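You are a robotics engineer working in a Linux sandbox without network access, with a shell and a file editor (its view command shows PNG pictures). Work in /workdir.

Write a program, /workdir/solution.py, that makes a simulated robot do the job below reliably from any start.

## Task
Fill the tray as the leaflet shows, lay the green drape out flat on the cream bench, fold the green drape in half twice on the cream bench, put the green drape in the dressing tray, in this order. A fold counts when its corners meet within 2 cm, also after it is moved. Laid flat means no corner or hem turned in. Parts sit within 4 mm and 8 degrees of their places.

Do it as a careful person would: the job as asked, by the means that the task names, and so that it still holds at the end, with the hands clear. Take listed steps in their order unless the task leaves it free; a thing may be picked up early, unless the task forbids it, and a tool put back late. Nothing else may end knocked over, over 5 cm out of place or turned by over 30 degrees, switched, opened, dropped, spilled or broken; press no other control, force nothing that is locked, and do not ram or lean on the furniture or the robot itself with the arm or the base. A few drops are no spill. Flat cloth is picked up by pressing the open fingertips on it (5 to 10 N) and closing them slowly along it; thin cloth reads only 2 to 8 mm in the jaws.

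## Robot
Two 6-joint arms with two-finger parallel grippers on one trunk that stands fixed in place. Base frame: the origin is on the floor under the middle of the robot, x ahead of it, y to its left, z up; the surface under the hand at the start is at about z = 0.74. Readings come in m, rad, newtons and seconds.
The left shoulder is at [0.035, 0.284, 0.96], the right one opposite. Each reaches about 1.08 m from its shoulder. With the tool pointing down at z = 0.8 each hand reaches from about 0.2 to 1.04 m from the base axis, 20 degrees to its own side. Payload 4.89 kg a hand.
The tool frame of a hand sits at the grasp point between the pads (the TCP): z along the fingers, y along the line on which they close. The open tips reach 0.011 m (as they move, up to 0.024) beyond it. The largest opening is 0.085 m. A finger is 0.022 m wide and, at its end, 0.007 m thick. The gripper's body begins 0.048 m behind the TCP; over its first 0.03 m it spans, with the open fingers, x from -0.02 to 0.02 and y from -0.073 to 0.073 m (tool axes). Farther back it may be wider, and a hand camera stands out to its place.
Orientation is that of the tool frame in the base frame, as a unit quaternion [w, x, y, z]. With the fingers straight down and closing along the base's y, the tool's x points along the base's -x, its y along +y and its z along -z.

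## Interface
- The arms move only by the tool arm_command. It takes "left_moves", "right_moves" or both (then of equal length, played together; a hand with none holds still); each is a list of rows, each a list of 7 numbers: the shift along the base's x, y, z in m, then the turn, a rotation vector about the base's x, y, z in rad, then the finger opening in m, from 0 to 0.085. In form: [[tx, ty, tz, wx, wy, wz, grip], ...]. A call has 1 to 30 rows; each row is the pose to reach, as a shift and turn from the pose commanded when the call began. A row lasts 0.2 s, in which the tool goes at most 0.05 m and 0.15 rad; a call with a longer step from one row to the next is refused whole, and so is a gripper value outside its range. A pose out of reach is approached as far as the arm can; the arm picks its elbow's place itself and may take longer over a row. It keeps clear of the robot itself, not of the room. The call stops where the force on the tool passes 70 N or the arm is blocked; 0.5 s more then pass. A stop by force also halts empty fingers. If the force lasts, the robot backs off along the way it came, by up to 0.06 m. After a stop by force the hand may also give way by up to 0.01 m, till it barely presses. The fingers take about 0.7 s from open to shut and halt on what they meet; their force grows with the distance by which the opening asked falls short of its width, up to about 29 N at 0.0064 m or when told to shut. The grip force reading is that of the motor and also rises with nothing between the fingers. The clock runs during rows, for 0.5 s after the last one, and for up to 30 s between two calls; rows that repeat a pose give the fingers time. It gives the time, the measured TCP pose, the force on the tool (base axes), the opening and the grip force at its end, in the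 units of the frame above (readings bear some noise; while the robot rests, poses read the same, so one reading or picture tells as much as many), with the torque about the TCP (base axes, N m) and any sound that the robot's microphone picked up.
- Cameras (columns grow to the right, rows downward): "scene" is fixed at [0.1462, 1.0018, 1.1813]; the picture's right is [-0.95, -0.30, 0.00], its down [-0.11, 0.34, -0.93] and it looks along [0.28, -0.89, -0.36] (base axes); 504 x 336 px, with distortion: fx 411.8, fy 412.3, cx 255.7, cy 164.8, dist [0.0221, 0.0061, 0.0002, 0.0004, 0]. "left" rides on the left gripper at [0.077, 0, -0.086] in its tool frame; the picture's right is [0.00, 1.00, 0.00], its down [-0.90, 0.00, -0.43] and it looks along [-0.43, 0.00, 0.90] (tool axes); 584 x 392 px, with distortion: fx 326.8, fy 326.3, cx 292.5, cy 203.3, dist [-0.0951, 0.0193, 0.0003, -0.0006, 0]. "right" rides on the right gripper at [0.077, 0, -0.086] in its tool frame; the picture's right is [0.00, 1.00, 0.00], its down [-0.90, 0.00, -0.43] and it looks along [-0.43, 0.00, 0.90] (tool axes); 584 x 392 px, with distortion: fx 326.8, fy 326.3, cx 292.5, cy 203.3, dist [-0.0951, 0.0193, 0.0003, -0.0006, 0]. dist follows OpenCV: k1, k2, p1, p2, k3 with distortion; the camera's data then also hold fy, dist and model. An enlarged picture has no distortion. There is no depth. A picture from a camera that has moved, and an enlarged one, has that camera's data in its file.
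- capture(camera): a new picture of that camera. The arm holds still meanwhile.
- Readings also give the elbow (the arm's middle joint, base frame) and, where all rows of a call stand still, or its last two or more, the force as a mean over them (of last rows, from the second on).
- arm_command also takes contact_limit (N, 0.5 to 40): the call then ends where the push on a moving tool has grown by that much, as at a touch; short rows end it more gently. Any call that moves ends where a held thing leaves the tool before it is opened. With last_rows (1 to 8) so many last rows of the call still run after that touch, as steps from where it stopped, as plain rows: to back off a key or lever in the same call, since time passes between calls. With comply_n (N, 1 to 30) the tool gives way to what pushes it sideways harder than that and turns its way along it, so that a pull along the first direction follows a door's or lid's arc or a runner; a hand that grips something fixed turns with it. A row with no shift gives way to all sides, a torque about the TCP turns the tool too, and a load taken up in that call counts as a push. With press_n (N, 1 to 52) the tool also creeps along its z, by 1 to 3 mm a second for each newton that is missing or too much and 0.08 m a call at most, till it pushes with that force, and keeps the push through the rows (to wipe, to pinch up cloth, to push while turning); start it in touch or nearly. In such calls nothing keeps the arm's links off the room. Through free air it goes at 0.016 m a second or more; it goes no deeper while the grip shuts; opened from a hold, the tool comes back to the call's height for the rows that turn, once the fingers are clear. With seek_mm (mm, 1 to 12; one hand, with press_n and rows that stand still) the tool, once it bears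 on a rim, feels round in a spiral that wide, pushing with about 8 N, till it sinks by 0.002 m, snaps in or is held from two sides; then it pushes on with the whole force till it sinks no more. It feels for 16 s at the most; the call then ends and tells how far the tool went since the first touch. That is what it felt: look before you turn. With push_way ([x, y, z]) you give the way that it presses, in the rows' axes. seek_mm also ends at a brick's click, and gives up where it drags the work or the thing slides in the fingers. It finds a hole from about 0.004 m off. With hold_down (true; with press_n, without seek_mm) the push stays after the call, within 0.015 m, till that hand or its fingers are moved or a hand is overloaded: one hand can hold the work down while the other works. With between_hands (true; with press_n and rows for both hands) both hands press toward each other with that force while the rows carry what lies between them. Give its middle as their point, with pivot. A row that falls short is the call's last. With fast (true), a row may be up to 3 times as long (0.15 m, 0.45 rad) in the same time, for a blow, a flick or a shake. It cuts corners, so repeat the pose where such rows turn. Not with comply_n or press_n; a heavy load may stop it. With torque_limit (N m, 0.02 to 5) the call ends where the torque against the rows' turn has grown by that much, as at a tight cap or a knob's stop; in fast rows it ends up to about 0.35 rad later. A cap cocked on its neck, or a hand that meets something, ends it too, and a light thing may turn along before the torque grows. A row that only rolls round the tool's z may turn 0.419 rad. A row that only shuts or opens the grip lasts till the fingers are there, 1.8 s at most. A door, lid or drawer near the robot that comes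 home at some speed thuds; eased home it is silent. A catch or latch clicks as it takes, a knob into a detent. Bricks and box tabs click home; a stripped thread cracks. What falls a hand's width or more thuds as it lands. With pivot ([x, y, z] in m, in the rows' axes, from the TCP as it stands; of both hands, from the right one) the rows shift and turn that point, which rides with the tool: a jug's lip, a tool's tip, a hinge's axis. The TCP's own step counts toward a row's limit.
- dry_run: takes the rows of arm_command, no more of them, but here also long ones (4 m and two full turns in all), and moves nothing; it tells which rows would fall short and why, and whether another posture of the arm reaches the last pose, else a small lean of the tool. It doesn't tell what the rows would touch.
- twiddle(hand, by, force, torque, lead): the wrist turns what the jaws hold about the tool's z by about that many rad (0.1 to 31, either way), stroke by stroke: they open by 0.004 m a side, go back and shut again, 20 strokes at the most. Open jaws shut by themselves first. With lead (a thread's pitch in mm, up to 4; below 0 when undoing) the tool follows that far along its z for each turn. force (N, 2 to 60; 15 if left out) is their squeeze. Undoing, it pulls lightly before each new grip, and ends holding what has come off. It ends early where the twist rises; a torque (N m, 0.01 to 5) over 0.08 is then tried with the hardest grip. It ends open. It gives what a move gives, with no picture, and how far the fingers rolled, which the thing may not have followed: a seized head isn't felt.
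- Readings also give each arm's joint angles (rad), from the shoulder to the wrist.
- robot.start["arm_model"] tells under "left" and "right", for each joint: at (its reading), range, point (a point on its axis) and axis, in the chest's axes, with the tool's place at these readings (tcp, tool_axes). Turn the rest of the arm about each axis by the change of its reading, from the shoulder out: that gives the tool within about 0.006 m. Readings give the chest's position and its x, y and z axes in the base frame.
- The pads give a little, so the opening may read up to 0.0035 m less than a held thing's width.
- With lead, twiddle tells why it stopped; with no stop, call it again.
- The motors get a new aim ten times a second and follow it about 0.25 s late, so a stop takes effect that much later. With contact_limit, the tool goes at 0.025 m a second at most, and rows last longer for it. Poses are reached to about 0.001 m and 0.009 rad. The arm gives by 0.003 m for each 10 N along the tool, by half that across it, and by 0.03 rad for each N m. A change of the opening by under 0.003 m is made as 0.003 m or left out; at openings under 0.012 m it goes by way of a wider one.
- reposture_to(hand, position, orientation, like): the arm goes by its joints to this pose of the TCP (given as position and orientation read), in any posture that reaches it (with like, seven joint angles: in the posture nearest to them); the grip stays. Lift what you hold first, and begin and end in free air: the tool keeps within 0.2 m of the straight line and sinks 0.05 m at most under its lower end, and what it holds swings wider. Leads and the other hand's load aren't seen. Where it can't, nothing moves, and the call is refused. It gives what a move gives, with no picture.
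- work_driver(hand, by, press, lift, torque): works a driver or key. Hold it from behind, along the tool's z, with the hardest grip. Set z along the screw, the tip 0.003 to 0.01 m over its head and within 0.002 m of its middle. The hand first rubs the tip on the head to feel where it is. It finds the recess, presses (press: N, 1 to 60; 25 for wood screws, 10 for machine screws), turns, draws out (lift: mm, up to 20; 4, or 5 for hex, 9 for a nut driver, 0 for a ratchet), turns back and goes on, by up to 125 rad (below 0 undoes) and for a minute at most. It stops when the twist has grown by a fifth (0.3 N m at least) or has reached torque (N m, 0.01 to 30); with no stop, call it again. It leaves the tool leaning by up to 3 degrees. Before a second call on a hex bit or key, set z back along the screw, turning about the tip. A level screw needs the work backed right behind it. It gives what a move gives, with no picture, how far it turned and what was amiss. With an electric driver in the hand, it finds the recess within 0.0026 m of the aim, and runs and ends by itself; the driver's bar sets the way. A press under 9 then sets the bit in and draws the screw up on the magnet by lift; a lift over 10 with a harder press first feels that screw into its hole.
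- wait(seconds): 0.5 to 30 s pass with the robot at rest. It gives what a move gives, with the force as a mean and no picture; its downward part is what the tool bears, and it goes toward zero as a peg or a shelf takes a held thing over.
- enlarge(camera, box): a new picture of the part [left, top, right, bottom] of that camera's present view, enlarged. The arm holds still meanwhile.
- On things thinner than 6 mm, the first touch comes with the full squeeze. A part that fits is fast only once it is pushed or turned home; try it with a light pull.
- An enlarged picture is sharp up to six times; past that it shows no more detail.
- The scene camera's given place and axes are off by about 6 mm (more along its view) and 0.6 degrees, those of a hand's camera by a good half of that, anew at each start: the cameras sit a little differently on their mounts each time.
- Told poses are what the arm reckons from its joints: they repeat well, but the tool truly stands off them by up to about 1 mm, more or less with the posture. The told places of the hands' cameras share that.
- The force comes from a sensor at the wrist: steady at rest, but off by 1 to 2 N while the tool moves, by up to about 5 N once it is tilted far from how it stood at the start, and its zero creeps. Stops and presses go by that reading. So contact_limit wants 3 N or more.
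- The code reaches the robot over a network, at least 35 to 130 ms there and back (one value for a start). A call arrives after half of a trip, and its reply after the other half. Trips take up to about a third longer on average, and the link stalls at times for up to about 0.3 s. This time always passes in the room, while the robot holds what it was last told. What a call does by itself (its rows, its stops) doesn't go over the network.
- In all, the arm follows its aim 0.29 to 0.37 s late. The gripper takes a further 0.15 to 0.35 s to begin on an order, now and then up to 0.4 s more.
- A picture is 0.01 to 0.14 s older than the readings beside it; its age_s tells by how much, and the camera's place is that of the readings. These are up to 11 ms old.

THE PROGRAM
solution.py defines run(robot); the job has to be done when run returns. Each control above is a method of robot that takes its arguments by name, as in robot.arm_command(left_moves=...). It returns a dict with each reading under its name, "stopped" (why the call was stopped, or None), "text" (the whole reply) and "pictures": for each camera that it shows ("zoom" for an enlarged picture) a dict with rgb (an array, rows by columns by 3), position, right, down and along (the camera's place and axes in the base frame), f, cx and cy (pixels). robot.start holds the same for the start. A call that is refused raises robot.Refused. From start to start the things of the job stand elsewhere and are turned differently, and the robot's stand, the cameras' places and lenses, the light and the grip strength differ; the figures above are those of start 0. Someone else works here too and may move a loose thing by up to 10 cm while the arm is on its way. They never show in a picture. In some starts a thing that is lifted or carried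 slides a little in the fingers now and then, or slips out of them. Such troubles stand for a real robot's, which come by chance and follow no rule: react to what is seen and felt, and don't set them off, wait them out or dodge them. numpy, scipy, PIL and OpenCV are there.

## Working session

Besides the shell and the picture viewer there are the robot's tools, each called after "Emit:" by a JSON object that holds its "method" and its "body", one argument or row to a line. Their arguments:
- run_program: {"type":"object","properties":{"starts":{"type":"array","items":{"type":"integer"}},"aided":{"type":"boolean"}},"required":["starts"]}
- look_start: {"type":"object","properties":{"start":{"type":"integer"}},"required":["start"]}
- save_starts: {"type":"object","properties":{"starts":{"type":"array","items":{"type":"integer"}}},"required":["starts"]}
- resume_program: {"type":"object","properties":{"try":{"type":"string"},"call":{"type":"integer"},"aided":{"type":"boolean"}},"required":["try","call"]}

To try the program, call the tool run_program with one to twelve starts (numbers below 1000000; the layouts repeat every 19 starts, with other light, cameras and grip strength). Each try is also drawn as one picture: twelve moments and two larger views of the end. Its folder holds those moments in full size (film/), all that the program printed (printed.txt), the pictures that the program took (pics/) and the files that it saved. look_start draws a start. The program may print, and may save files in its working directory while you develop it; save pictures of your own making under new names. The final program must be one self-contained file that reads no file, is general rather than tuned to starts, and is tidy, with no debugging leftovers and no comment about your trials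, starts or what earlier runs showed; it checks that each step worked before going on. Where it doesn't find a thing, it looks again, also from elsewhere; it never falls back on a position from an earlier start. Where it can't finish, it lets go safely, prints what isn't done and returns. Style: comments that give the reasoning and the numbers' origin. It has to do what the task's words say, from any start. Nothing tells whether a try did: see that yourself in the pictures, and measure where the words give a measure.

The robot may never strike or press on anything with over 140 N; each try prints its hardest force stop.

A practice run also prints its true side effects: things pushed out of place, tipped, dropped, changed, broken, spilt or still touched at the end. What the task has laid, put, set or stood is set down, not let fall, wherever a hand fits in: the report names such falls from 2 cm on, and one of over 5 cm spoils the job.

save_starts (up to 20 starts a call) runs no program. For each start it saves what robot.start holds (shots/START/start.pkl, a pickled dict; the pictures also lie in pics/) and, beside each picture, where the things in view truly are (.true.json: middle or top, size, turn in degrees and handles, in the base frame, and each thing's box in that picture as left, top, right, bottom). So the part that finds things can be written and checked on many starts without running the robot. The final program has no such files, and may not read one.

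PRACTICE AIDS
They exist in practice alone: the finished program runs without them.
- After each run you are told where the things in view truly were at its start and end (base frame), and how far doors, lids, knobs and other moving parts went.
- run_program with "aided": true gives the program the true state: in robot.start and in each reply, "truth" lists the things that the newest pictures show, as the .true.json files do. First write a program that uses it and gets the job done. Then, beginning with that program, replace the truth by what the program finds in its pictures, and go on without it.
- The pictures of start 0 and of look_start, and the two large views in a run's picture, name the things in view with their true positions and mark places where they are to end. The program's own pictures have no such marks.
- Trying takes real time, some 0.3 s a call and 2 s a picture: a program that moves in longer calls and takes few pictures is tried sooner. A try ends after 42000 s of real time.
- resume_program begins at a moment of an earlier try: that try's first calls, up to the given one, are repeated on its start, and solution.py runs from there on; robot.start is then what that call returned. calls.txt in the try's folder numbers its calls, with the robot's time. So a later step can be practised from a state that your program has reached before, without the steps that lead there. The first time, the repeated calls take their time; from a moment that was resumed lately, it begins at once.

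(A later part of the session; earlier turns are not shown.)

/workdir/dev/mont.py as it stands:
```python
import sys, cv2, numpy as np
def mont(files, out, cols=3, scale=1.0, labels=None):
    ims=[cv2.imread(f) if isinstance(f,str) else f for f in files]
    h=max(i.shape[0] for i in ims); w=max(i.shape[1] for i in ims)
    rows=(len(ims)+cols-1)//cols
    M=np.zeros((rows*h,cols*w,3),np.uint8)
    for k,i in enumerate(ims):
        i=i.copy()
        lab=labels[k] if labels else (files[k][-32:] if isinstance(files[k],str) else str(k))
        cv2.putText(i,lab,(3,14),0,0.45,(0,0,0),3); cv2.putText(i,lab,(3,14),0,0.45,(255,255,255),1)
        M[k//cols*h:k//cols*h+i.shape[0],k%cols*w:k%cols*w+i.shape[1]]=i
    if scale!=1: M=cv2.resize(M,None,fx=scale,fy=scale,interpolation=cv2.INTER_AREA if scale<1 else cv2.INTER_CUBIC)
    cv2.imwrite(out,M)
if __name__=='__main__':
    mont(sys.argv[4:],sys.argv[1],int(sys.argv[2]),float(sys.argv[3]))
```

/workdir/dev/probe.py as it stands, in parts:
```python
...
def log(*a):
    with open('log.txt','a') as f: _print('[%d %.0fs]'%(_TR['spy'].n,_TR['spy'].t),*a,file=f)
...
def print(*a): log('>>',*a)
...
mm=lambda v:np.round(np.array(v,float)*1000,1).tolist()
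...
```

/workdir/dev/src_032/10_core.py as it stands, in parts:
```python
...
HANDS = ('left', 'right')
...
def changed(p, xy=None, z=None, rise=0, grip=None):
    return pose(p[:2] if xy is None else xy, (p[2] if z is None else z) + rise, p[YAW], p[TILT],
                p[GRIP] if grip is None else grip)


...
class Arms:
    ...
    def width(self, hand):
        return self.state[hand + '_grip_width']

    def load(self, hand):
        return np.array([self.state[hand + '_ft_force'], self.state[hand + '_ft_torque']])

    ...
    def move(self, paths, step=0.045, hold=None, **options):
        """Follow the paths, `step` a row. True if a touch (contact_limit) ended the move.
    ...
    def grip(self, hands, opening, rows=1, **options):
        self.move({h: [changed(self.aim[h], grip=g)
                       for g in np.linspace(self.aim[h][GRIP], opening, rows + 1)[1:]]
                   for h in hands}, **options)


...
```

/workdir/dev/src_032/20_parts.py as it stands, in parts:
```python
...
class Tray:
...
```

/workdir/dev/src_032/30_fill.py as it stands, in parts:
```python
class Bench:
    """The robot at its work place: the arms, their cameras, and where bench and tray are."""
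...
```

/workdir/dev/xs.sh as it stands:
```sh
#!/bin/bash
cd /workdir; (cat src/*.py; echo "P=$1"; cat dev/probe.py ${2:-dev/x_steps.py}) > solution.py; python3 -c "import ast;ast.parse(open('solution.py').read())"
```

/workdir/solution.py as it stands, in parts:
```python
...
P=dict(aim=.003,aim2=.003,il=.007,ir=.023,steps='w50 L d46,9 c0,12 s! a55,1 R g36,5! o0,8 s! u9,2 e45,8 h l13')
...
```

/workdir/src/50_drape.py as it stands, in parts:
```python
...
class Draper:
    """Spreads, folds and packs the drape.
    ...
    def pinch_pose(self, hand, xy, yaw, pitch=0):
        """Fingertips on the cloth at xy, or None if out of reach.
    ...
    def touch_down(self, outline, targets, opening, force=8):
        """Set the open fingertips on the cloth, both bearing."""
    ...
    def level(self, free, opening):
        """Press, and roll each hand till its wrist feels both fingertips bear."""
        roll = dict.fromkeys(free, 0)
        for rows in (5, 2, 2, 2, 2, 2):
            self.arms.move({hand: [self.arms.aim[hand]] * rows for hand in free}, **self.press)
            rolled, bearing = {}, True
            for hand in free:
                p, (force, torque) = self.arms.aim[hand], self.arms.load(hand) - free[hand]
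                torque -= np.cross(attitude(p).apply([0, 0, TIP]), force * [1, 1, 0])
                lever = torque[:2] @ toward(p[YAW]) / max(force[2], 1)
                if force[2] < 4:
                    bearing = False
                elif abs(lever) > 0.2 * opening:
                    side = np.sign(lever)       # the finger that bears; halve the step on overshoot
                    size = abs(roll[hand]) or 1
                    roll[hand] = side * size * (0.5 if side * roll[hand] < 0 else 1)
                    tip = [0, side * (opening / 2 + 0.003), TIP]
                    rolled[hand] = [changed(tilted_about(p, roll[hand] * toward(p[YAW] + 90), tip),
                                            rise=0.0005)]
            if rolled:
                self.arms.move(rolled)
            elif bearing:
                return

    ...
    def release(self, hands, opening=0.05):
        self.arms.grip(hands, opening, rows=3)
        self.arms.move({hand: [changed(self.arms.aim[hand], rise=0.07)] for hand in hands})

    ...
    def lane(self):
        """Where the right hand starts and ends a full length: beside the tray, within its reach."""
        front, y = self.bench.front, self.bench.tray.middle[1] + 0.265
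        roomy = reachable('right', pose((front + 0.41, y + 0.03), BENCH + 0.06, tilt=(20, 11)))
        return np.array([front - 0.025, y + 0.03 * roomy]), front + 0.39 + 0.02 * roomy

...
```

View /workdir/out/a.png

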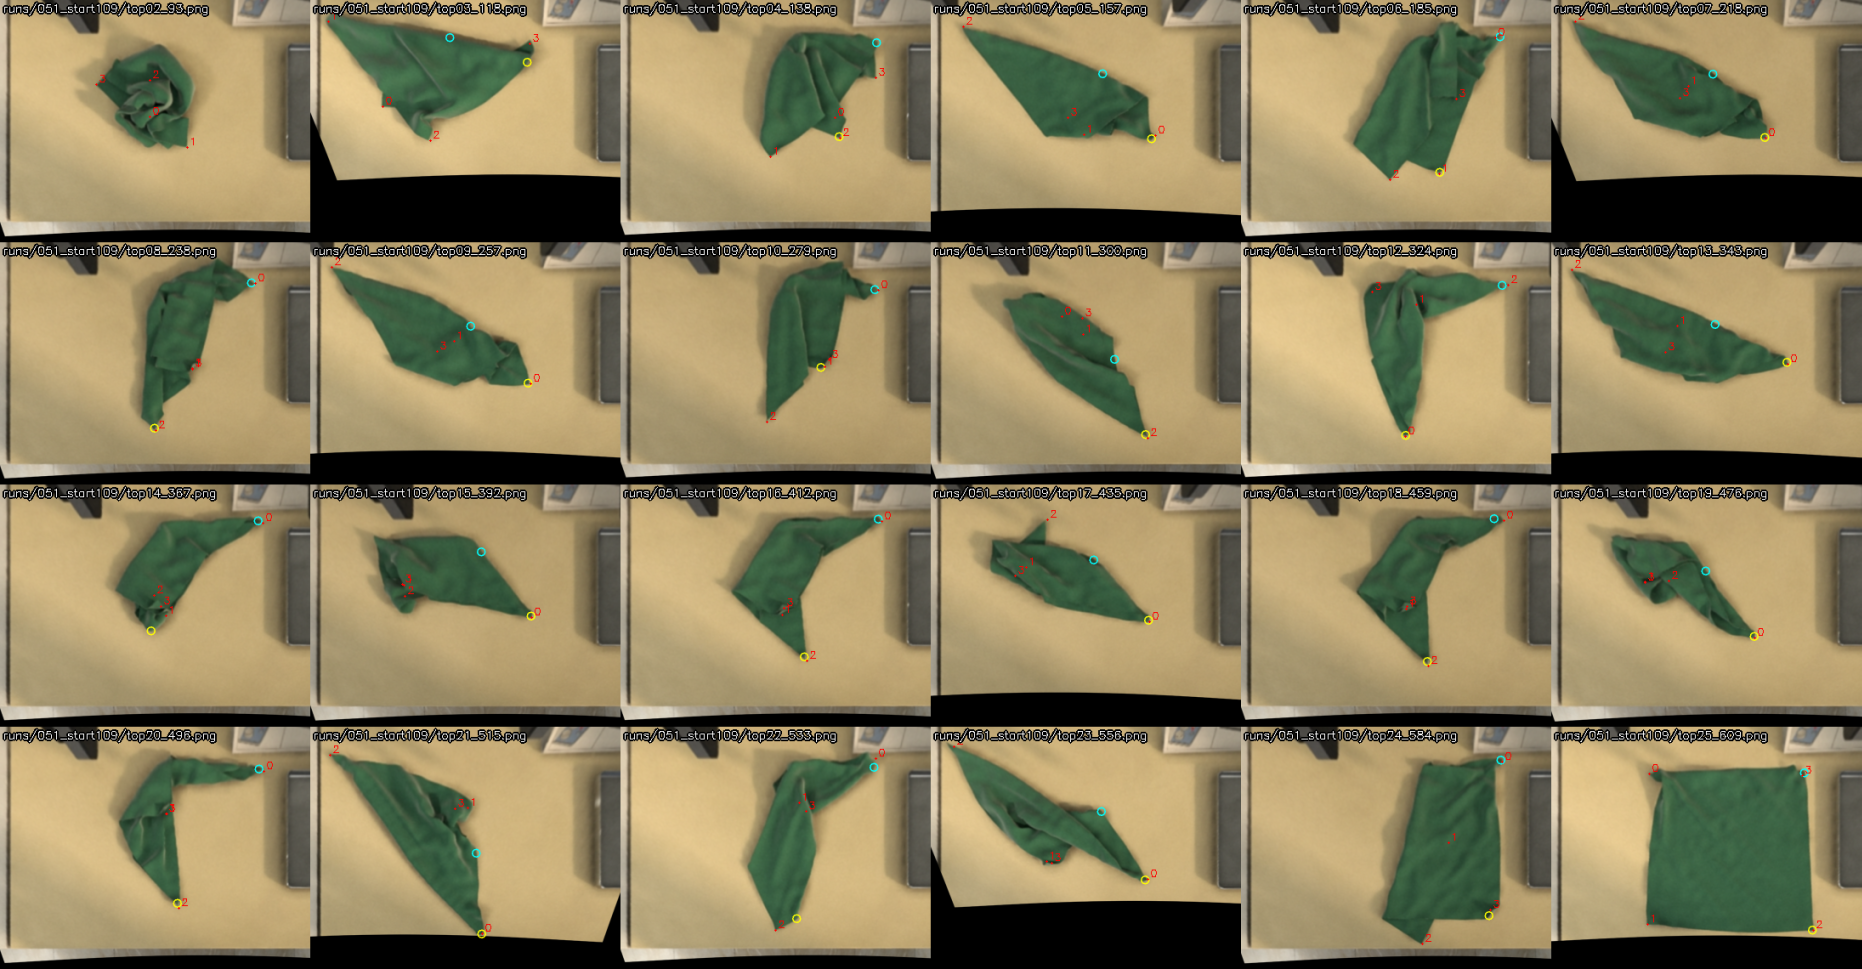

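View /workdir/out/b.png

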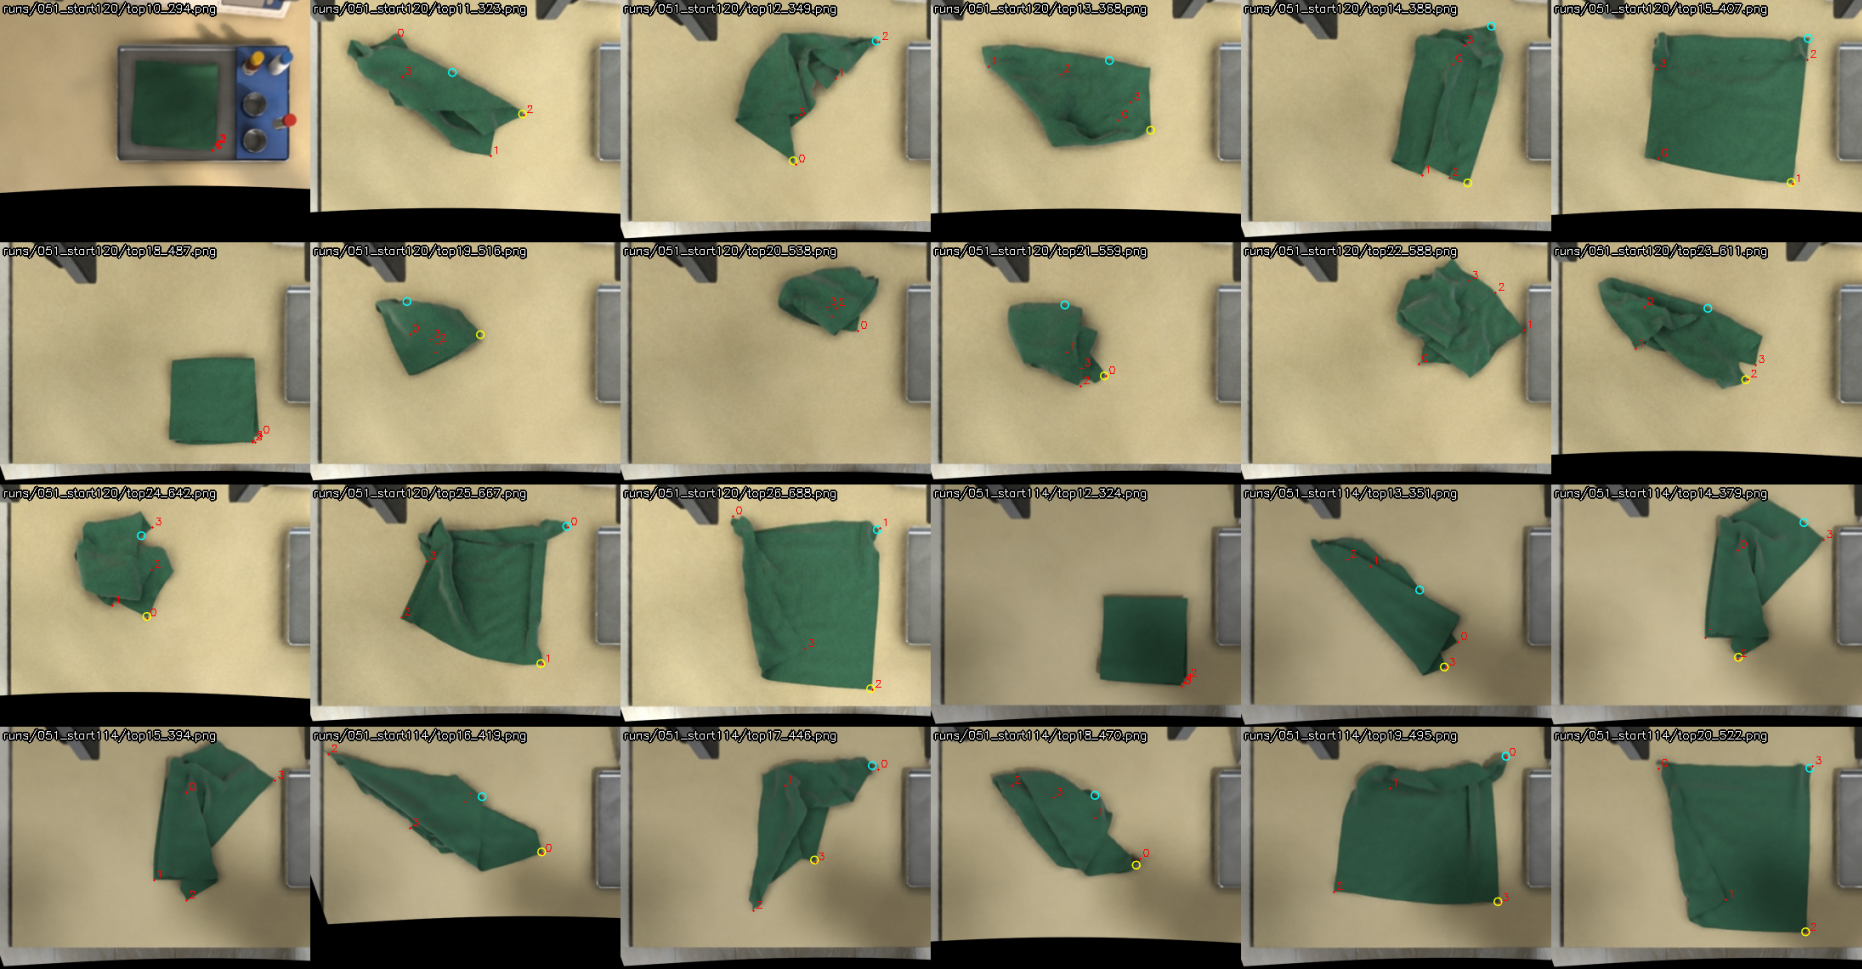

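```bash
cd /workdir; cat > dev/x_top.py <<'EOF'

def _run(robot):
    bench = Bench(robot)
    bench.tray=Tray(np.array([0.7252,-0.2243]),-0.71); bench.front=front=0.449
    d = Draper(bench); d.stage='halved'; a=d.arms; aim=a.aim; d.still_there=lambda *k:True
    for (xr,yr),(xl,yl),yaw,op,f,rows in P['trials']:
        T={'left':d.pinch_pose('left',np.array([xl,yl]),-yaw),'right':d.pinch_pose('right',np.array([xr,yr]),yaw)}
        d.touch_down(None,T,op/1000,f)
        a.grip(HANDS,0,rows=rows,**d.press); a.grip(HANDS,0); w0=[mm(a.width(h)) for h in HANDS]
        a.move({h:[changed(aim[h],rise=.045)] for h in HANDS},step=.02); w1=[mm(a.width(h)) for h in HANDS]
        log('STEP',yaw,op,f,rows,w0,w1,_TR.pop('press')[-2:])
        a.move({h:[changed(aim[h],rise=-.035)] for h in HANDS},step=.02); d.release(HANDS)
EOF
python3 - <<'EOF'
import re
s=open('/workdir/src/50_drape.py').read()
s=s.replace("elif bearing:","elif bearing:")
print(s.count('force[2] < 4'))
EOF
dev/xs.sh "dict(trials=[((.515,.09),(.515,.39),0,32,5.5,8),((.575,.095),(.575,.385),0,38,5.5,10),((.635,.09),(.635,.39),0,32,8,8),((.53,.165),(.53,.315),90,38,8,10)][:3]+[((.52,.15),(.52,.335),0,38,8,10),((.58,.153),(.58,.338),0,26,6,7),((.64,.15),(.64,.335),0,46,5.5,12)])" dev/x_top.py
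```

```text
1
```

Emit:
{"method": "resume_program", "body": {
  "try": "032_start89",
  "call": 282,
  "aided": true
}}

```text
start 89: the program ran to its end; ended at 692 s after 86 calls; force stops 0; side effects: none; picture: runs/063_start89/film.png
truly, at the start (base frame, m): steel gallipot middle [0.59, 0.136, 0.76], turned -71.0 degrees; steel gallipot middle [0.524, -0.213, 0.76], turned -111.0 degrees; small iodine vial middle [0.541, -0.072, 0.779], turned 180.0 degrees; small spirit vial middle [0.606, -0.468, 0.779], turned 3.0 degrees; capped suture tube middle [0.52, -0.414, 0.778], turned 144.0 degrees; green drape middle [0.741, 0.296, 0.759], its own corners [[0.703, 0.31, 0.741], [0.649, 0.202, 0.741], [0.809, 0.31, 0.741], [0.792, 0.441, 0.741]], 25% lying open; cream bench top [0.823, 0.021, 0.74], turned -90.0 degrees; dressing tray top [0.723, -0.164, 0.744], turned -90.0 degrees; dressing tray middle [0.723, -0.224, 0.751], turned -90.0 degrees
truly, at the end (base frame, m): steel gallipot middle [0.714, -0.336, 0.764], turned -74.0 degrees; steel gallipot middle [0.634, -0.336, 0.764], turned -110.0 degrees; small iodine vial middle [0.805, -0.329, 0.783], turned 180.0 degrees; small spirit vial middle [0.805, -0.389, 0.783], turned -58.0 degrees; capped suture tube middle [0.676, -0.396, 0.782], turned 144.0 degrees; green drape middle [0.585, 0.245, 0.746], its own corners [[0.506, 0.446, 0.741], [0.529, 0.412, 0.743], [0.474, 0.118, 0.741], [0.488, 0.054, 0.741]], 47% lying open; cream bench top [0.823, 0.021, 0.74], turned -90.0 degrees; dressing tray top [0.723, -0.164, 0.744], turned -90.0 degrees; leaflet middle [0.995, -0.088, 0.873], turned -89.0 degrees
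```

```bash
cd /workdir; cut -c1-250 runs/063_start89/log.txt
```

```text
[9 553s] STOP stopped in row 3 (right hand): the held thing left the tool; the commanded pose is now the measured one 0.002 0.0
[10 554s] STEP 0 32 5.5 8 [2.0, 0.0] [2.0, 0.0] [[('l', 5.8, 25.6, 32.4), ('r', 5.5, 26.0, 32.0)], [('l', 6.1, 26.7, 2.0), ('r', 5.6, 26.4, 0.0)]]
[27 583s] STEP 0 38 5.5 10 [2.4, 2.7] [2.0, 2.7] [[('l', 6.1, 25.2, 38.4), ('r', 6.7, 25.2, 38.0)], [('l', 5.7, 27.3, 2.4), ('r', 6.1, 26.6, 2.7)]]
[38 606s] STEP 0 32 8 8 [2.0, 3.2] [2.0, 3.2] [[('l', 7.3, 25.5, 32.4), ('r', 8.1, 25.9, 32.0)], [('l', 7.8, 26.1, 2.0), ('r', 8.0, 26.9, 3.2)]]
[53 633s] STOP stopped in row 3 (left hand): the held thing left the tool; the commanded pose is now the measured one 0.0 0.002
[54 634s] STEP 0 38 8 10 [0.0, 3.6] [0.0, 2.0] [[('l', 8.4, 24.9, 38.8), ('r', 7.8, 25.1, 38.0)], [('l', 7.4, 25.8, 0.0), ('r', 9.1, 26.5, 3.6)]]
[71 663s] STEP 0 26 6 7 [1.6, 4.8] [1.6, 4.4] [[('l', 7.7, 25.6, 26.0), ('r', 6.5, 26.0, 26.0)], [('l', 5.0, 26.2, 1.6), ('r', 5.7, 26.2, 4.8)]]
[83 686s] STEP 0 46 5.5 12 [3.2, 2.0] [3.2, 2.0] [[('l', 5.0, 23.8, 46.0), ('r', 5.9, 23.8, 46.4)], [('l', 5.4, 26.3, 3.2), ('r', 5.0, 26.4, 2.0)]]
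[86 692s] END t 692.1 real 1171
```

```bash
cd /workdir; python3 dev/mont.py out/a.png 6 0.85 $(ls runs/051_start119/top*.png | sed -n '5,13p;21,29p') $(ls runs/051_start123/top*.png | sed -n '5,10p'); python3 dev/mont.py out/b.png 6 0.85 $(ls runs/051_start113/top*.png | sed -n '14,23p') $(ls runs/051_start114/top*.png | sed -n '21,26p') $(ls runs/051_start109/top*.png | sed -n '26,29p')  $(ls runs/051_start125/top*.png | sed -n '5,8p')
```

```text
(no output)
```

View /workdir/out/a.png

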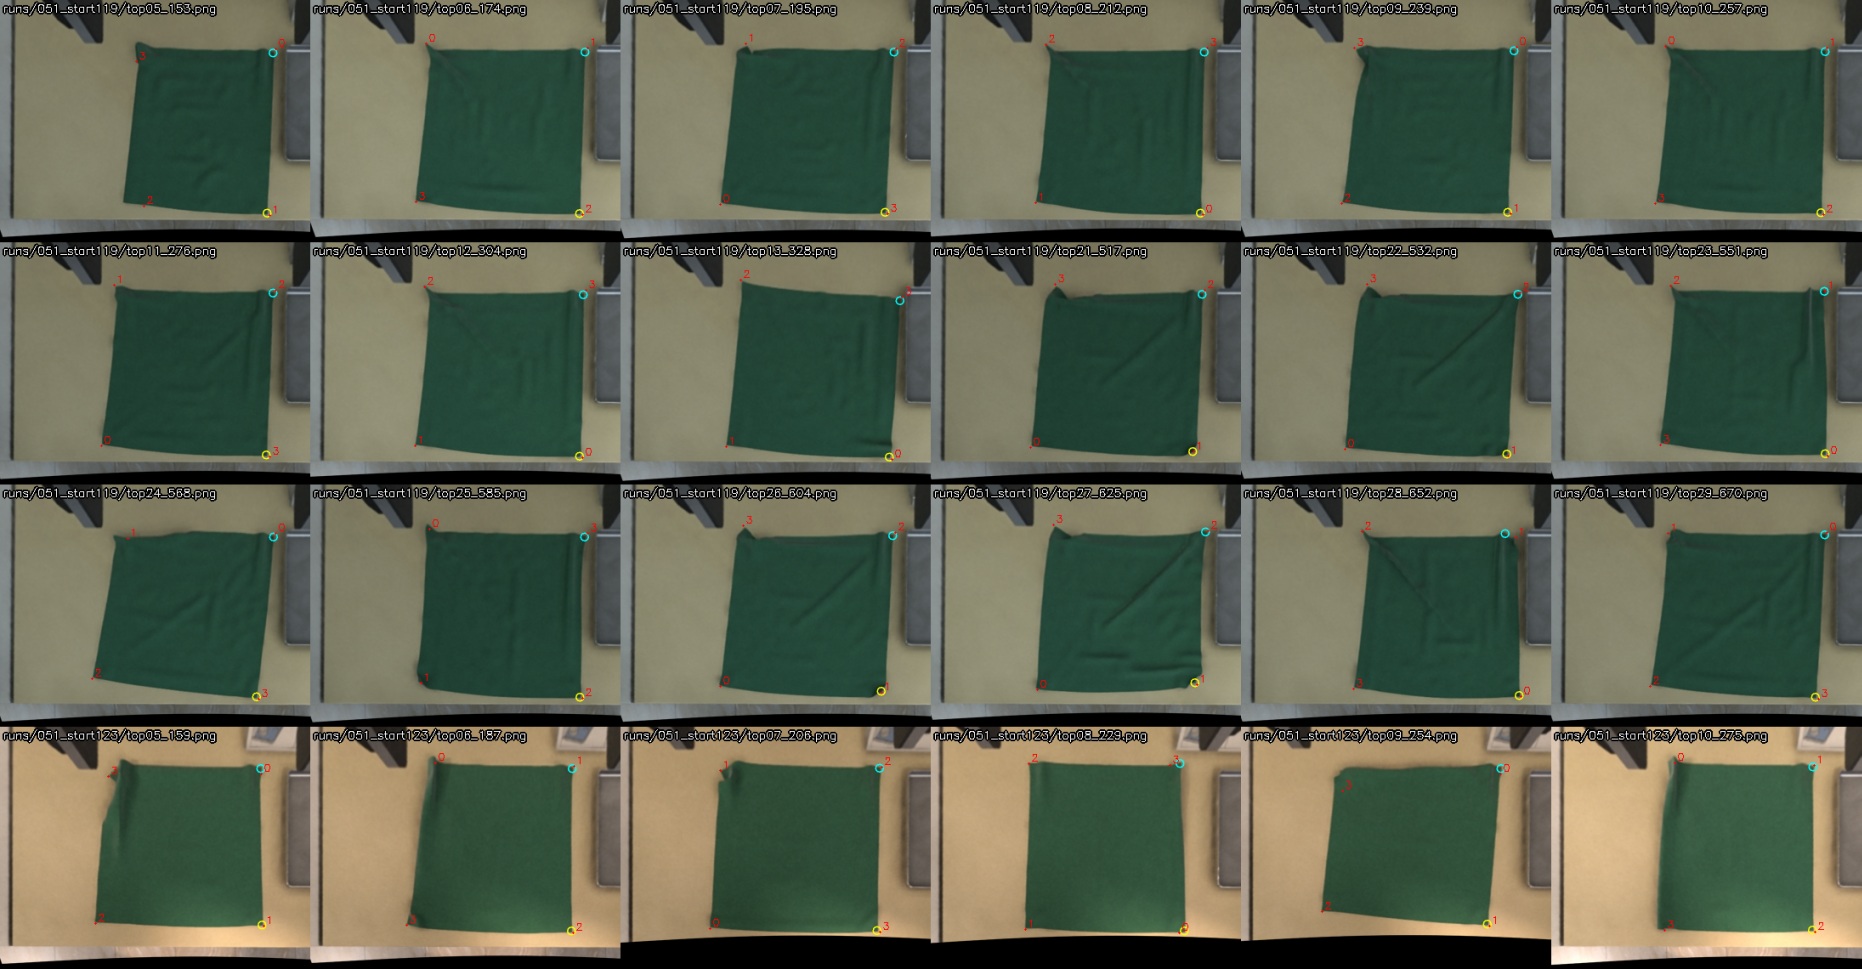

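View /workdir/out/b.png

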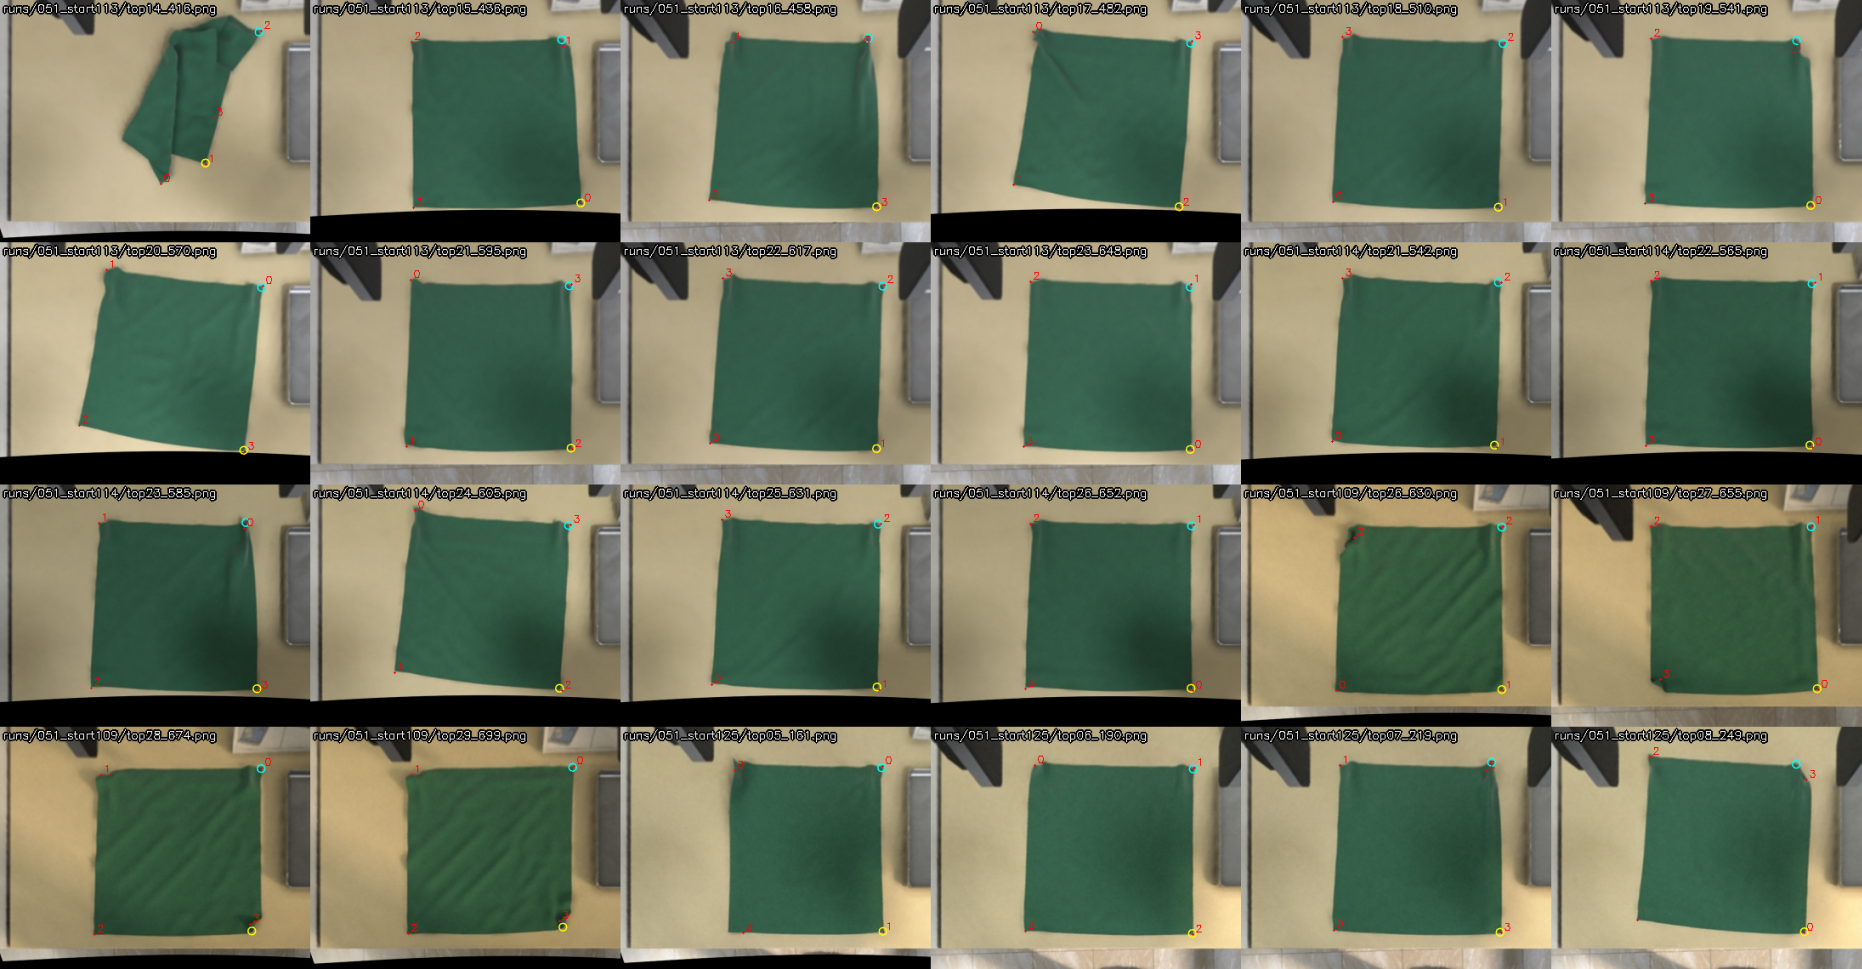

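```bash
cd /workdir; grep -v "   press" runs/051_start119/log.txt | sed -n '12,200p' | cut -c1-215 | grep -v "TRACK\|clearance" | sed -n '1,62p'
```

```text
[63 103s] lowered -0.2 off [0.0, -0.1] vs tray [-0.7, 0.2]
[67 107s] seated True ([0.6, -0.7], 0.783, 0)
[73 120s] picked suture tube err [-1.2, -0.7] 0.0253 yaw 0.0
[77 127s] lowered -0.9 off [0.2, 1.1] vs tray [0.8, -0.1]
[81 131s] seated True ([0.2, 1.2], 0.782, 0)
[84 137s] VIEW 1 heap area 0.23 sides [182, 234, 170, 237] flaw 58 shear 17.8 ('open', 0.24, 'dist', [69, 113, 136, 161, 161, 275])
[90 147s] left mount [ 0.21 -0.16 -0.04] [1.9, 2.4, 0.1]
[93 152s] VIEW 2 heap area 0.23 sides [183, 237, 172, 237] flaw 59 shear 17.1 ('open', 0.24, 'dist', [69, 113, 136, 161, 161, 275])
[99 164s] pinch heap {'left': (2.5, 55, [0.0, 0.0])}
[112 195s] VIEW 3 kite area 0.48 sides [155, 473, 203, 492] flaw 78 shear -0.3 ('open', 0.49, 'dist', [25, 238, 264, 265, 291, 528])
[123 219s] pinch kite {'right': (2.9, 10, [12.0, 2.0]), 'left': (2.5, 10, [-12.0, -2.0])}
[134 247s] VIEW 4 open area 0.50 sides [408, 243, 374, 255] flaw 93 shear 109.5 ('open', 0.5, 'dist', [116, 158, 170, 239, 295, 408])
[134 247s]   not possible {'right': [0.68, 0.07, 0.76, -105.1, -0.0, -0.0], 'left': None}
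[143 261s] pinch open {'right': (2.5, -105, [-1.0, 0.0]), 'left': (4.0, -62, [12.0, -22.0])}
[153 287s] VIEW 5 open area 0.81 sides [388, 314, 368, 339] flaw 12 shear -4.3 ('open', 0.84, 'dist', [297, 328, 340, 391, 478, 482])
[153 287s]   not possible {'right': [0.6, -0.02, 0.76, -91.44, -0.0, -0.0], 'left': None}
[164 310s] pinch open {'right': (2.5, -91, [-0.0, -0.0]), 'left': (3.2, -49, [11.0, -15.0])}
[174 337s] VIEW 6 open area 0.92 sides [390, 359, 365, 386] flaw 15 shear -3.6 ('open', 0.95, 'dist', [372, 379, 392, 394, 542, 545])
[174 337s]   not possible {'right': [0.6, -0.03, 0.76, -90.02, -0.0, -0.0], 'left': None}
[185 359s] pinch open {'right': (2.9, -90, [1.0, -0.0]), 'left': (2.5, -51, [13.0, -15.0])}
[195 386s] VIEW 7 open area 0.94 sides [390, 366, 369, 387] flaw 9 shear 18.5 ('open', 0.96, 'dist', [354, 381, 388, 394, 519, 553])
[195 386s]   not possible {'right': [0.6, -0.02, 0.76, -92.68, -0.0, -0.0], 'left': None}
[202 405s] pinch open {'right': (2.5, -92, [1.0, 0.0]), 'left': (3.2, -51, [11.0, -16.0])}
[212 432s] VIEW 8 open area 0.92 sides [391, 356, 364, 385] flaw 15 shear -2.4 ('open', 0.95, 'dist', [372, 379, 391, 394, 543, 543])
[212 432s]   not possible {'right': [0.6, -0.03, 0.76, -89.86, 0.0, -0.0], 'left': None}
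[229 459s] pinch open {'right': (2.5, -89, [2.0, -0.0]), 'left': (2.5, -50, [11.0, -17.0])}
[239 484s] VIEW 9 open area 0.93 sides [387, 358, 374, 386] flaw 12 shear 10.5 ('open', 0.95, 'dist', [367, 382, 392, 397, 536, 551])
[239 484s]   not possible {'right': [0.6, -0.02, 0.76, -90.96, -0.0, -0.0], 'left': None}
[247 506s] pinch open {'right': (2.5, -91, [1.0, -0.0]), 'left': (3.6, -47, [13.0, -15.0])}
[257 534s] VIEW 10 open area 0.92 sides [388, 356, 367, 386] flaw 14 shear -1.3 ('open', 0.94, 'dist', [371, 380, 393, 396, 544, 545])
[257 534s]   not possible {'right': [0.6, -0.03, 0.76, -90.96, -0.0, -0.0], 'left': None}
[266 555s] pinch open {'right': (2.9, -91, [2.0, 0.0]), 'left': (3.6, -51, [11.0, -16.0])}
[276 581s] VIEW 11 open area 0.93 sides [388, 361, 372, 386] flaw 9 shear 4.6 ('open', 0.95, 'dist', [379, 380, 391, 396, 545, 548])
[276 581s]   not possible {'right': [0.6, -0.02, 0.76, -91.15, -0.0, -0.0], 'left': None}
[294 605s] pinch open {'right': (2.9, -90, [1.0, 0.0]), 'left': (2.9, -49, [11.0, -17.0])}
[304 632s] VIEW 12 open area 0.92 sides [390, 358, 364, 386] flaw 16 shear -3.0 ('open', 0.95, 'dist', [375, 379, 393, 395, 543, 547])
[304 632s]   not possible {'right': [0.6, -0.03, 0.76, -90.6, -0.0, -0.0], 'left': None}
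[320 658s] pinch open {'right': (2.5, -90, [0.0, 0.0]), 'left': (0.0, -51, [12.0, -16.0])}
[324 664s] >> Trying again: the pinch did not take the cloth
[328 671s] VIEW 13 open area 0.94 sides [380, 372, 381, 383] flaw 9 shear -5.2 ('open', 0.97, 'dist', [382, 382, 392, 393, 544, 551])
[339 691s] pinch open {'left': (2.9, -95, [0.0, -0.0]), 'right': (2.5, 84, [0.0, 0.0])}
[344 695s] hung [2.9, 2.5] span 344.7 [[0.533, -0.055, 0.837], [0.538, 0.337, 0.788], [0.542, 0.362, 0.788], [0.534, -0.029, 0.791]]
[352 710s] VIEW 14 halved area 0.49 sides [188, 387, 192, 395] flaw 13 shear -2.9 ('open', 0.51, 'dist', [14, 15, 381, 392, 395, 406])
[360 726s] pinch heap {'left': (3.2, -133, [-1.0, 1.0])}
[371 752s] VIEW 15 kite area 0.40 sides [201, 374, 180, 320] flaw 39 shear -28.1 ('open', 0.42, 'dist', [16, 52, 265, 272, 282, 286])
[372 752s] dry right hand would fall short: row 6, 7 (row 6: the arm would meet the other arm; short by 0.092 m and 0.0 rad; another posture of t
[372 752s]   not possible {'right': [0.71, 0.16, 0.76, -12.91, 11.7, -2.68], 'left': [0.84, 0.12, 0.76, -12.91, -11.7, 2.68]}
[372 752s]   not possible {'right': [0.71, 0.16, 0.77, -12.91, 21.44, -4.92], 'left': None}
[373 752s] dry left hand would fall short: row 4, 5, 6 (row 4: the arm would meet the other arm; short by 0.059 m and 0.0 rad; another posture of
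[373 752s]   not possible {'right': [0.72, 0.15, 0.76, 31.95, 10.18, 6.35], 'left': [0.85, 0.11, 0.76, -85.97, 0.84, -11.97]}
[386 779s] pinch kite {'right': (4.4, 31, [22.0, 11.0]), 'left': (6.5, -85, [-1.0, -24.0])}
[397 805s] VIEW 16 open area 0.46 sides [364, 174, 378, 199] flaw 10 shear -1.1 ('open', 0.48, 'dist', [31, 59, 368, 369, 374, 377])
[397 805s]   not possible {'right': [0.63, -0.06, 0.76, -81.59, 0.0, -0.0], 'left': None}
[408 830s] pinch open {'right': (3.6, -81, [0.0, 0.0]), 'left': (1.5, -41, [17.0, -12.0])}
[412 835s] >> Trying again: the pinch did not take the cloth
[416 842s] VIEW 17 open area 0.46 sides [360, 178, 385, 198] flaw 10 shear -6.4 ('open', 0.48, 'dist', [38, 58, 367, 368, 370, 376])
[416 842s]   not possible {'right': [0.62, -0.06, 0.76, -86.33, 0.0, -0.0], 'left': None}
[427 864s] pinch open {'right': (3.2, -86, [0.0, 0.0]), 'left': (2.5, -53, [16.0, -17.0])}
[437 890s] VIEW 18 open area 0.55 sides [329, 377, 238, 333] flaw 84 shear 15.1 ('open', 0.57, 'dist', [31, 321, 374, 375, 379, 401])
[437 890s]   not possible {'right': [0.66, 0.08, 0.76, -136.79, -0.0, -0.0], 'left': None}
[438 890s] dry left hand would fall short: row 6 (row 6: the arm would meet the other arm; short by 0.117 m and 0.052 rad; another posture of the
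[438 890s]   not possible {'right': [0.66, 0.08, 0.76, -136.79, -0.0, -0.0], 'left': [0.92, -0.02, 0.77, -54.24, 11.1, -15.42]}
```

```bash
cd /workdir; cat > dev/t24.py <<'EOF'
exec(''.join(open('src/'+f).read() for f in ('10_core.py','20_parts.py','30_fill.py','40_outline.py','50_drape.py')))
import json,glob,pickle
for s in range(19):
    T=json.load(open(glob.glob('shots/%d/pics/*scene.true.json'%s)[0])); 
    T=T if isinstance(T,list) else T.get('things',T)
    t=[x for x in T if 'bench' in x['name']]
    if not t: print(s,'?'); continue
    c=[v for k,v in t[0].items() if k in('centre','top','middle')][0]
    class B: pass
    b=B(); b.front=round(c[0]-.374,3); b.tray=Tray(np.array(c[:2])+[-.1,-.245],0); b.arms=None; d=Draper(b); begin,end=d.lane()
    xy=np.array([end+.012-.032,begin[1]-.033+.014])
    r=[(y,None if (p:=d.pinch_pose('left',xy,y)) is None else int(np.hypot(*p[4:6]))) for y in (-90,-85,-80,-75,-70,-60)]
    print(s,b.front,b.tray.middle.round(3),xy.round(3),r)
EOF
python3 dev/t24.py; python3 - <<'EOF'
import pickle
for n in (6,7,8,9):
    print(pickle.load(open('/workdir/runs/051_start119/top%02d.pkl'%n,'rb'))['truth']['own_corners'])
EOF
```

```text
0 0.399 [ 0.673 -0.324] [ 0.789 -0.048] [(-90, 0), (-85, 0), (-80, 0), (-75, 0), (-70, 0), (-60, 0)]
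1 0.399 [ 0.673 -0.324] [ 0.789 -0.048] [(-90, 0), (-85, 0), (-80, 0), (-75, 0), (-70, 0), (-60, 0)]
2 0.499 [ 0.773 -0.224] [0.889 0.052] [(-90, 5), (-85, 4), (-80, 4), (-75, 3), (-70, 3), (-60, 3)]
3 0.399 [ 0.673 -0.274] [0.789 0.002] [(-90, 0), (-85, 0), (-80, 0), (-75, 0), (-70, 0), (-60, 0)]
4 0.499 [ 0.773 -0.224] [0.889 0.052] [(-90, 5), (-85, 4), (-80, 4), (-75, 3), (-70, 3), (-60, 3)]
5 0.549 [ 0.823 -0.274] [ 0.919 -0.028] [(-90, None), (-85, 34), (-80, 29), (-75, 26), (-70, 24), (-60, 21)]
6 0.349 [ 0.623 -0.174] [0.739 0.102] [(-90, 0), (-85, 0), (-80, 0), (-75, 0), (-70, 0), (-60, 0)]
7 0.549 [ 0.823 -0.174] [0.919 0.072] [(-90, 19), (-85, 16), (-80, 14), (-75, 12), (-70, 11), (-60, 10)]
8 0.449 [ 0.723 -0.224] [0.839 0.052] [(-90, 0), (-85, 0), (-80, 0), (-75, 0), (-70, 0), (-60, 0)]
9 0.449 [ 0.723 -0.174] [0.839 0.102] [(-90, 0), (-85, 0), (-80, 0), (-75, 0), (-70, 0), (-60, 0)]
10 0.499 [ 0.773 -0.224] [0.889 0.052] [(-90, 5), (-85, 4), (-80, 4), (-75, 3), (-70, 3), (-60, 3)]
11 0.349 [ 0.623 -0.324] [ 0.739 -0.048] [(-90, 0), (-85, 0), (-80, 0), (-75, 0), (-70, 0), (-60, 0)]
12 0.449 [ 0.723 -0.224] [0.839 0.052] [(-90, 0), (-85, 0), (-80, 0), (-75, 0), (-70, 0), (-60, 0)]
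13 0.449 [ 0.723 -0.224] [0.839 0.052] [(-90, 0), (-85, 0), (-80, 0), (-75, 0), (-70, 0), (-60, 0)]
14 0.499 [ 0.773 -0.324] [ 0.889 -0.048] [(-90, 27), (-85, 24), (-80, 21), (-75, 19), (-70, 18), (-60, 16)]
15 0.499 [ 0.773 -0.124] [0.869 0.122] [(-90, 0), (-85, 0), (-80, 0), (-75, 0), (-70, 0), (-60, 0)]
16 0.499 [ 0.773 -0.224] [0.889 0.052] [(-90, 5), (-85, 4), (-80, 4), (-75, 3), (-70, 3), (-60, 3)]
17 0.399 [ 0.673 -0.124] [0.789 0.152] [(-90, 0), (-85, 0), (-80, 0), (-75, 0), (-70, 0), (-60, 0)]
18 0.399 [ 0.673 -0.324] [ 0.789 -0.048] [(-90, 0), (-85, 0), (-80, 0), (-75, 0), (-70, 0), (-60, 0)]
[[0.965, 0.322, 0.752], [0.955, -0.057, 0.741], [0.563, -0.046, 0.741], [0.593, 0.347, 0.745]]
[[0.588, 0.361, 0.741], [0.965, 0.3, 0.741], [0.954, -0.054, 0.742], [0.566, -0.033, 0.743]]
[[0.564, -0.045, 0.741], [0.591, 0.349, 0.742], [0.963, 0.324, 0.751], [0.955, -0.055, 0.741]]
[[0.957, -0.053, 0.741], [0.565, -0.039, 0.742], [0.589, 0.358, 0.743], [0.955, 0.329, 0.741]]
```

```bash
cd /workdir; ls runs/032_start97/pics | tr '\n' ' '; ls runs/005_start7/pics | tail -30 | tr '\n' ' '; python3 dev/mont.py out/a.png 3 1.0 $(ls runs/032_start97/pics/*right.png | tail -4 | head -3) runs/051_start113/pics/0{90,94}_right.png runs/051_start113/pics/111_right.png; python3 - <<'EOF'
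import json,glob
T=json.load(open(glob.glob('/workdir/shots/3/pics/*right.true.json')[0])); print(T)
EOF
```

```text
000_left.json 000_left.png 000_right.json 000_right.png 000_scene.json 000_scene.png 003_right.json 003_right.png 006_right.json 006_right.png 008_right.json 008_right.png 011_right.json 011_right.png 013_right.json 013_right.png 016_right.json 016_right.png 018_right.json 018_right.png 026_right.json 026_right.png 029_right.json 029_right.png 034_right.json 034_right.png 041_right.json 041_right.png 044_right.json 044_right.png 046_right.json 046_right.png 049_right.json 049_right.png 051_right.json 051_right.png 054_right.json 054_right.png 056_right.json 056_right.png 062_right.json 062_right.png 069_right.json 069_right.png 072_right.json 072_right.png 074_right.json 074_right.png 080_right.json 080_right.png 087_right.json 087_right.png 089_right.json 089_right.png 092_right.json 092_right.png 097_right.json 097_right.png 104_right.json 104_right.png 108_left.json 108_left.png 110_left.json 110_left.png 112_left.json 112_left.png 115_left.json 115_left.png 118_left.json 118_left.png 122_left.json 122_left.png 131_right.json 131_right.png 139_left.json 139_left.png 141_left.json 141_left.png 145_right.json 145_right.png 146_left.json 146_left.png 172_left.json 172_left.png 175_right.json 175_right.png 176_left.json 176_left.png 200_left.json 200_left.png 202_left.json 202_left.png 206_left.json 206_left.png 214_right.json 214_right.png 222_left.json 222_left.png 224_left.json 224_left.png 226_left.json 226_left.png 228_left.json 228_left.png 231_right.json 231_right.png 232_left.json 232_left.png 253_left.json 253_left.png 260_right.json 260_right.png 261_left.json 261_left.png 282_left.json 282_left.png 285_left.json 285_left.png 293_right.json 293_right.png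 301_left.json 301_left.png 304_right.json 304_right.png 305_left.json 305_left.png 328_left.json 328_left.png 331_right.json 331_right.png 332_left.json 332_left.png 354_left.json 354_left.png 357_right.json 357_right.png 358_left.json 358_left.png 376_left.json 376_left.png 378_left.json 378_left.png 381_right.json 381_right.png 382_left.json 382_left.png 401_left.json 401_left.png 404_right.json 404_right.png 405_left.json 405_left.png 423_left.json 423_left.png 426_left.json 426_left.png 437_right.json 437_right.png 445_left.json 445_left.png 447_left.json 447_left.png 450_right.json 450_right.png 451_left.json 451_left.png 476_left.json 476_left.png 485_left.json 485_left.png 499_left.json 499_left.png 502_left.json 502_left.png 512_right.json 512_right.png 520_left.json 520_left.png 522_left.json 522_left.png 525_right.json 525_right.png 526_left.json 526_left.png 550_left.json 550_left.png 553_left.json 553_left.png 561_right.json 561_right.png 569_left.json 569_left.png 571_left.json 571_left.png 573_left.json 573_left.png 575_left.json 575_left.png 578_right.json 578_right.png 579_left.json 579_left.png 598_left.json 598_left.png 600_left.json 600_left.png 602_left.json 602_left.png 605_right.json 605_right.png 606_left.json 606_left.png 627_left.json 627_left.png 630_right.json 630_right.png 631_left.json 631_left.png 646_left.json 646_left.png 649_right.json 649_right.png 650_left.json 650_left.png 664_left.json 664_left.png 667_right.json 667_right.png 668_left.json 668_left.png 690_left.json 690_left.png 692_left.json 692_left.png 695_right.json 695_right.png 696_left.json 696_left.png 720_left.json 720_left.png 722_left.json 722_left.png 725_right.json 725_right.png 726_left.json 726_left.png 746_left.json 746_left.png 748_left.json 748_left.png 751_right.json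 751_right.png 752_left.json 752_left.png 070_right.json 070_right.png 071_left.json 071_left.png 072_scene.json 072_scene.png 074_right.json 074_right.png 078_right.json 078_right.png 080_right.json 080_right.png 085_right.json 085_right.png 088_right.json 088_right.png 089_left.json 089_left.png 090_scene.json 090_scene.png 092_right.json 092_right.png 095_right.json 095_right.png 098_right.json 098_right.png 103_right.json 103_right.png 105_right.json 105_right.png {'time_s': 0.0, 'things': [{'name': 'steel gallipot', 'centre': [0.468, -0.236, 0.76], 'size': [0.051, 0.05, 0.04], 'yaw': 76.0, 'tilt': 0, 'foot_top_z': [0.74, 0.78], 'box': [304, -14, 355, 16]}, {'name': 'steel gallipot', 'centre': [0.518, 0.091, 0.76], 'size': [0.051, 0.05, 0.04], 'yaw': -18.0, 'tilt': 0, 'foot_top_z': [0.74, 0.78], 'box': [564, 26, 601, 74]}, {'name': 'small iodine vial', 'centre': [0.459, -0.097, 0.779], 'size': [0.032, 0.032, 0.078], 'yaw': -156.0, 'tilt': 0, 'foot_top_z': [0.74, 0.818], 'box': [435, -11, 479, 4]}, {'name': 'small spirit vial', 'centre': [0.445, -0.309, 0.779], 'size': [0.032, 0.032, 0.078], 'yaw': -91.0, 'tilt': 0, 'foot_top_z': [0.74, 0.818]}, {'name': 'capped suture tube', 'centre': [0.445, -0.388, 0.778], 'size': [0.026, 0.026, 0.077], 'yaw': 128.0, 'tilt': 0, 'foot_top_z': [0.74, 0.817]}, {'name': 'green drape', 'centre': [0.756, 0.19, 0.758], 'corners': [[0.82, 0.098, 0.743], [0.828, 0.334, 0.749], [0.682, 0.236, 0.762], [0.669, 0.096, 0.741]], 'top_z': 0.808, 'own_corners': [[0.719, 0.195, 0.741], [0.669, 0.096, 0.741], [0.821, 0.205, 0.744], [0.828, 0.334, 0.749]], 'lies_open': 0.24, 'box': [521, 155, 604, 284]}, {'name': 'cream bench', 'top': [0.773, -0.029, 0.74], 'size': [1.18, 0.73], 'yaw': -90.0}, {'name': 'dressing tray', 'top': [0.673, -0.214, 0.744], 'size':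 [0.266, 0.256], 'yaw': -90.0}, {'name': 'dressing tray', 'centre': [0.673, -0.274, 0.751], 'size': [0.4, 0.27, 0.022], 'yaw': -90.0, 'tilt': 0, 'foot_top_z': [0.74, 0.762], 'box': [118, 62, 464, 256]}, {'name': 'leaflet', 'centre': [0.97, -0.286, 0.873], 'size': [0.42, 0.193, 0.265], 'yaw': -92.0, 'tilt': 0, 'foot_top_z': [0.74, 1.005], 'box': [124, 280, 443, 417]}]}
```

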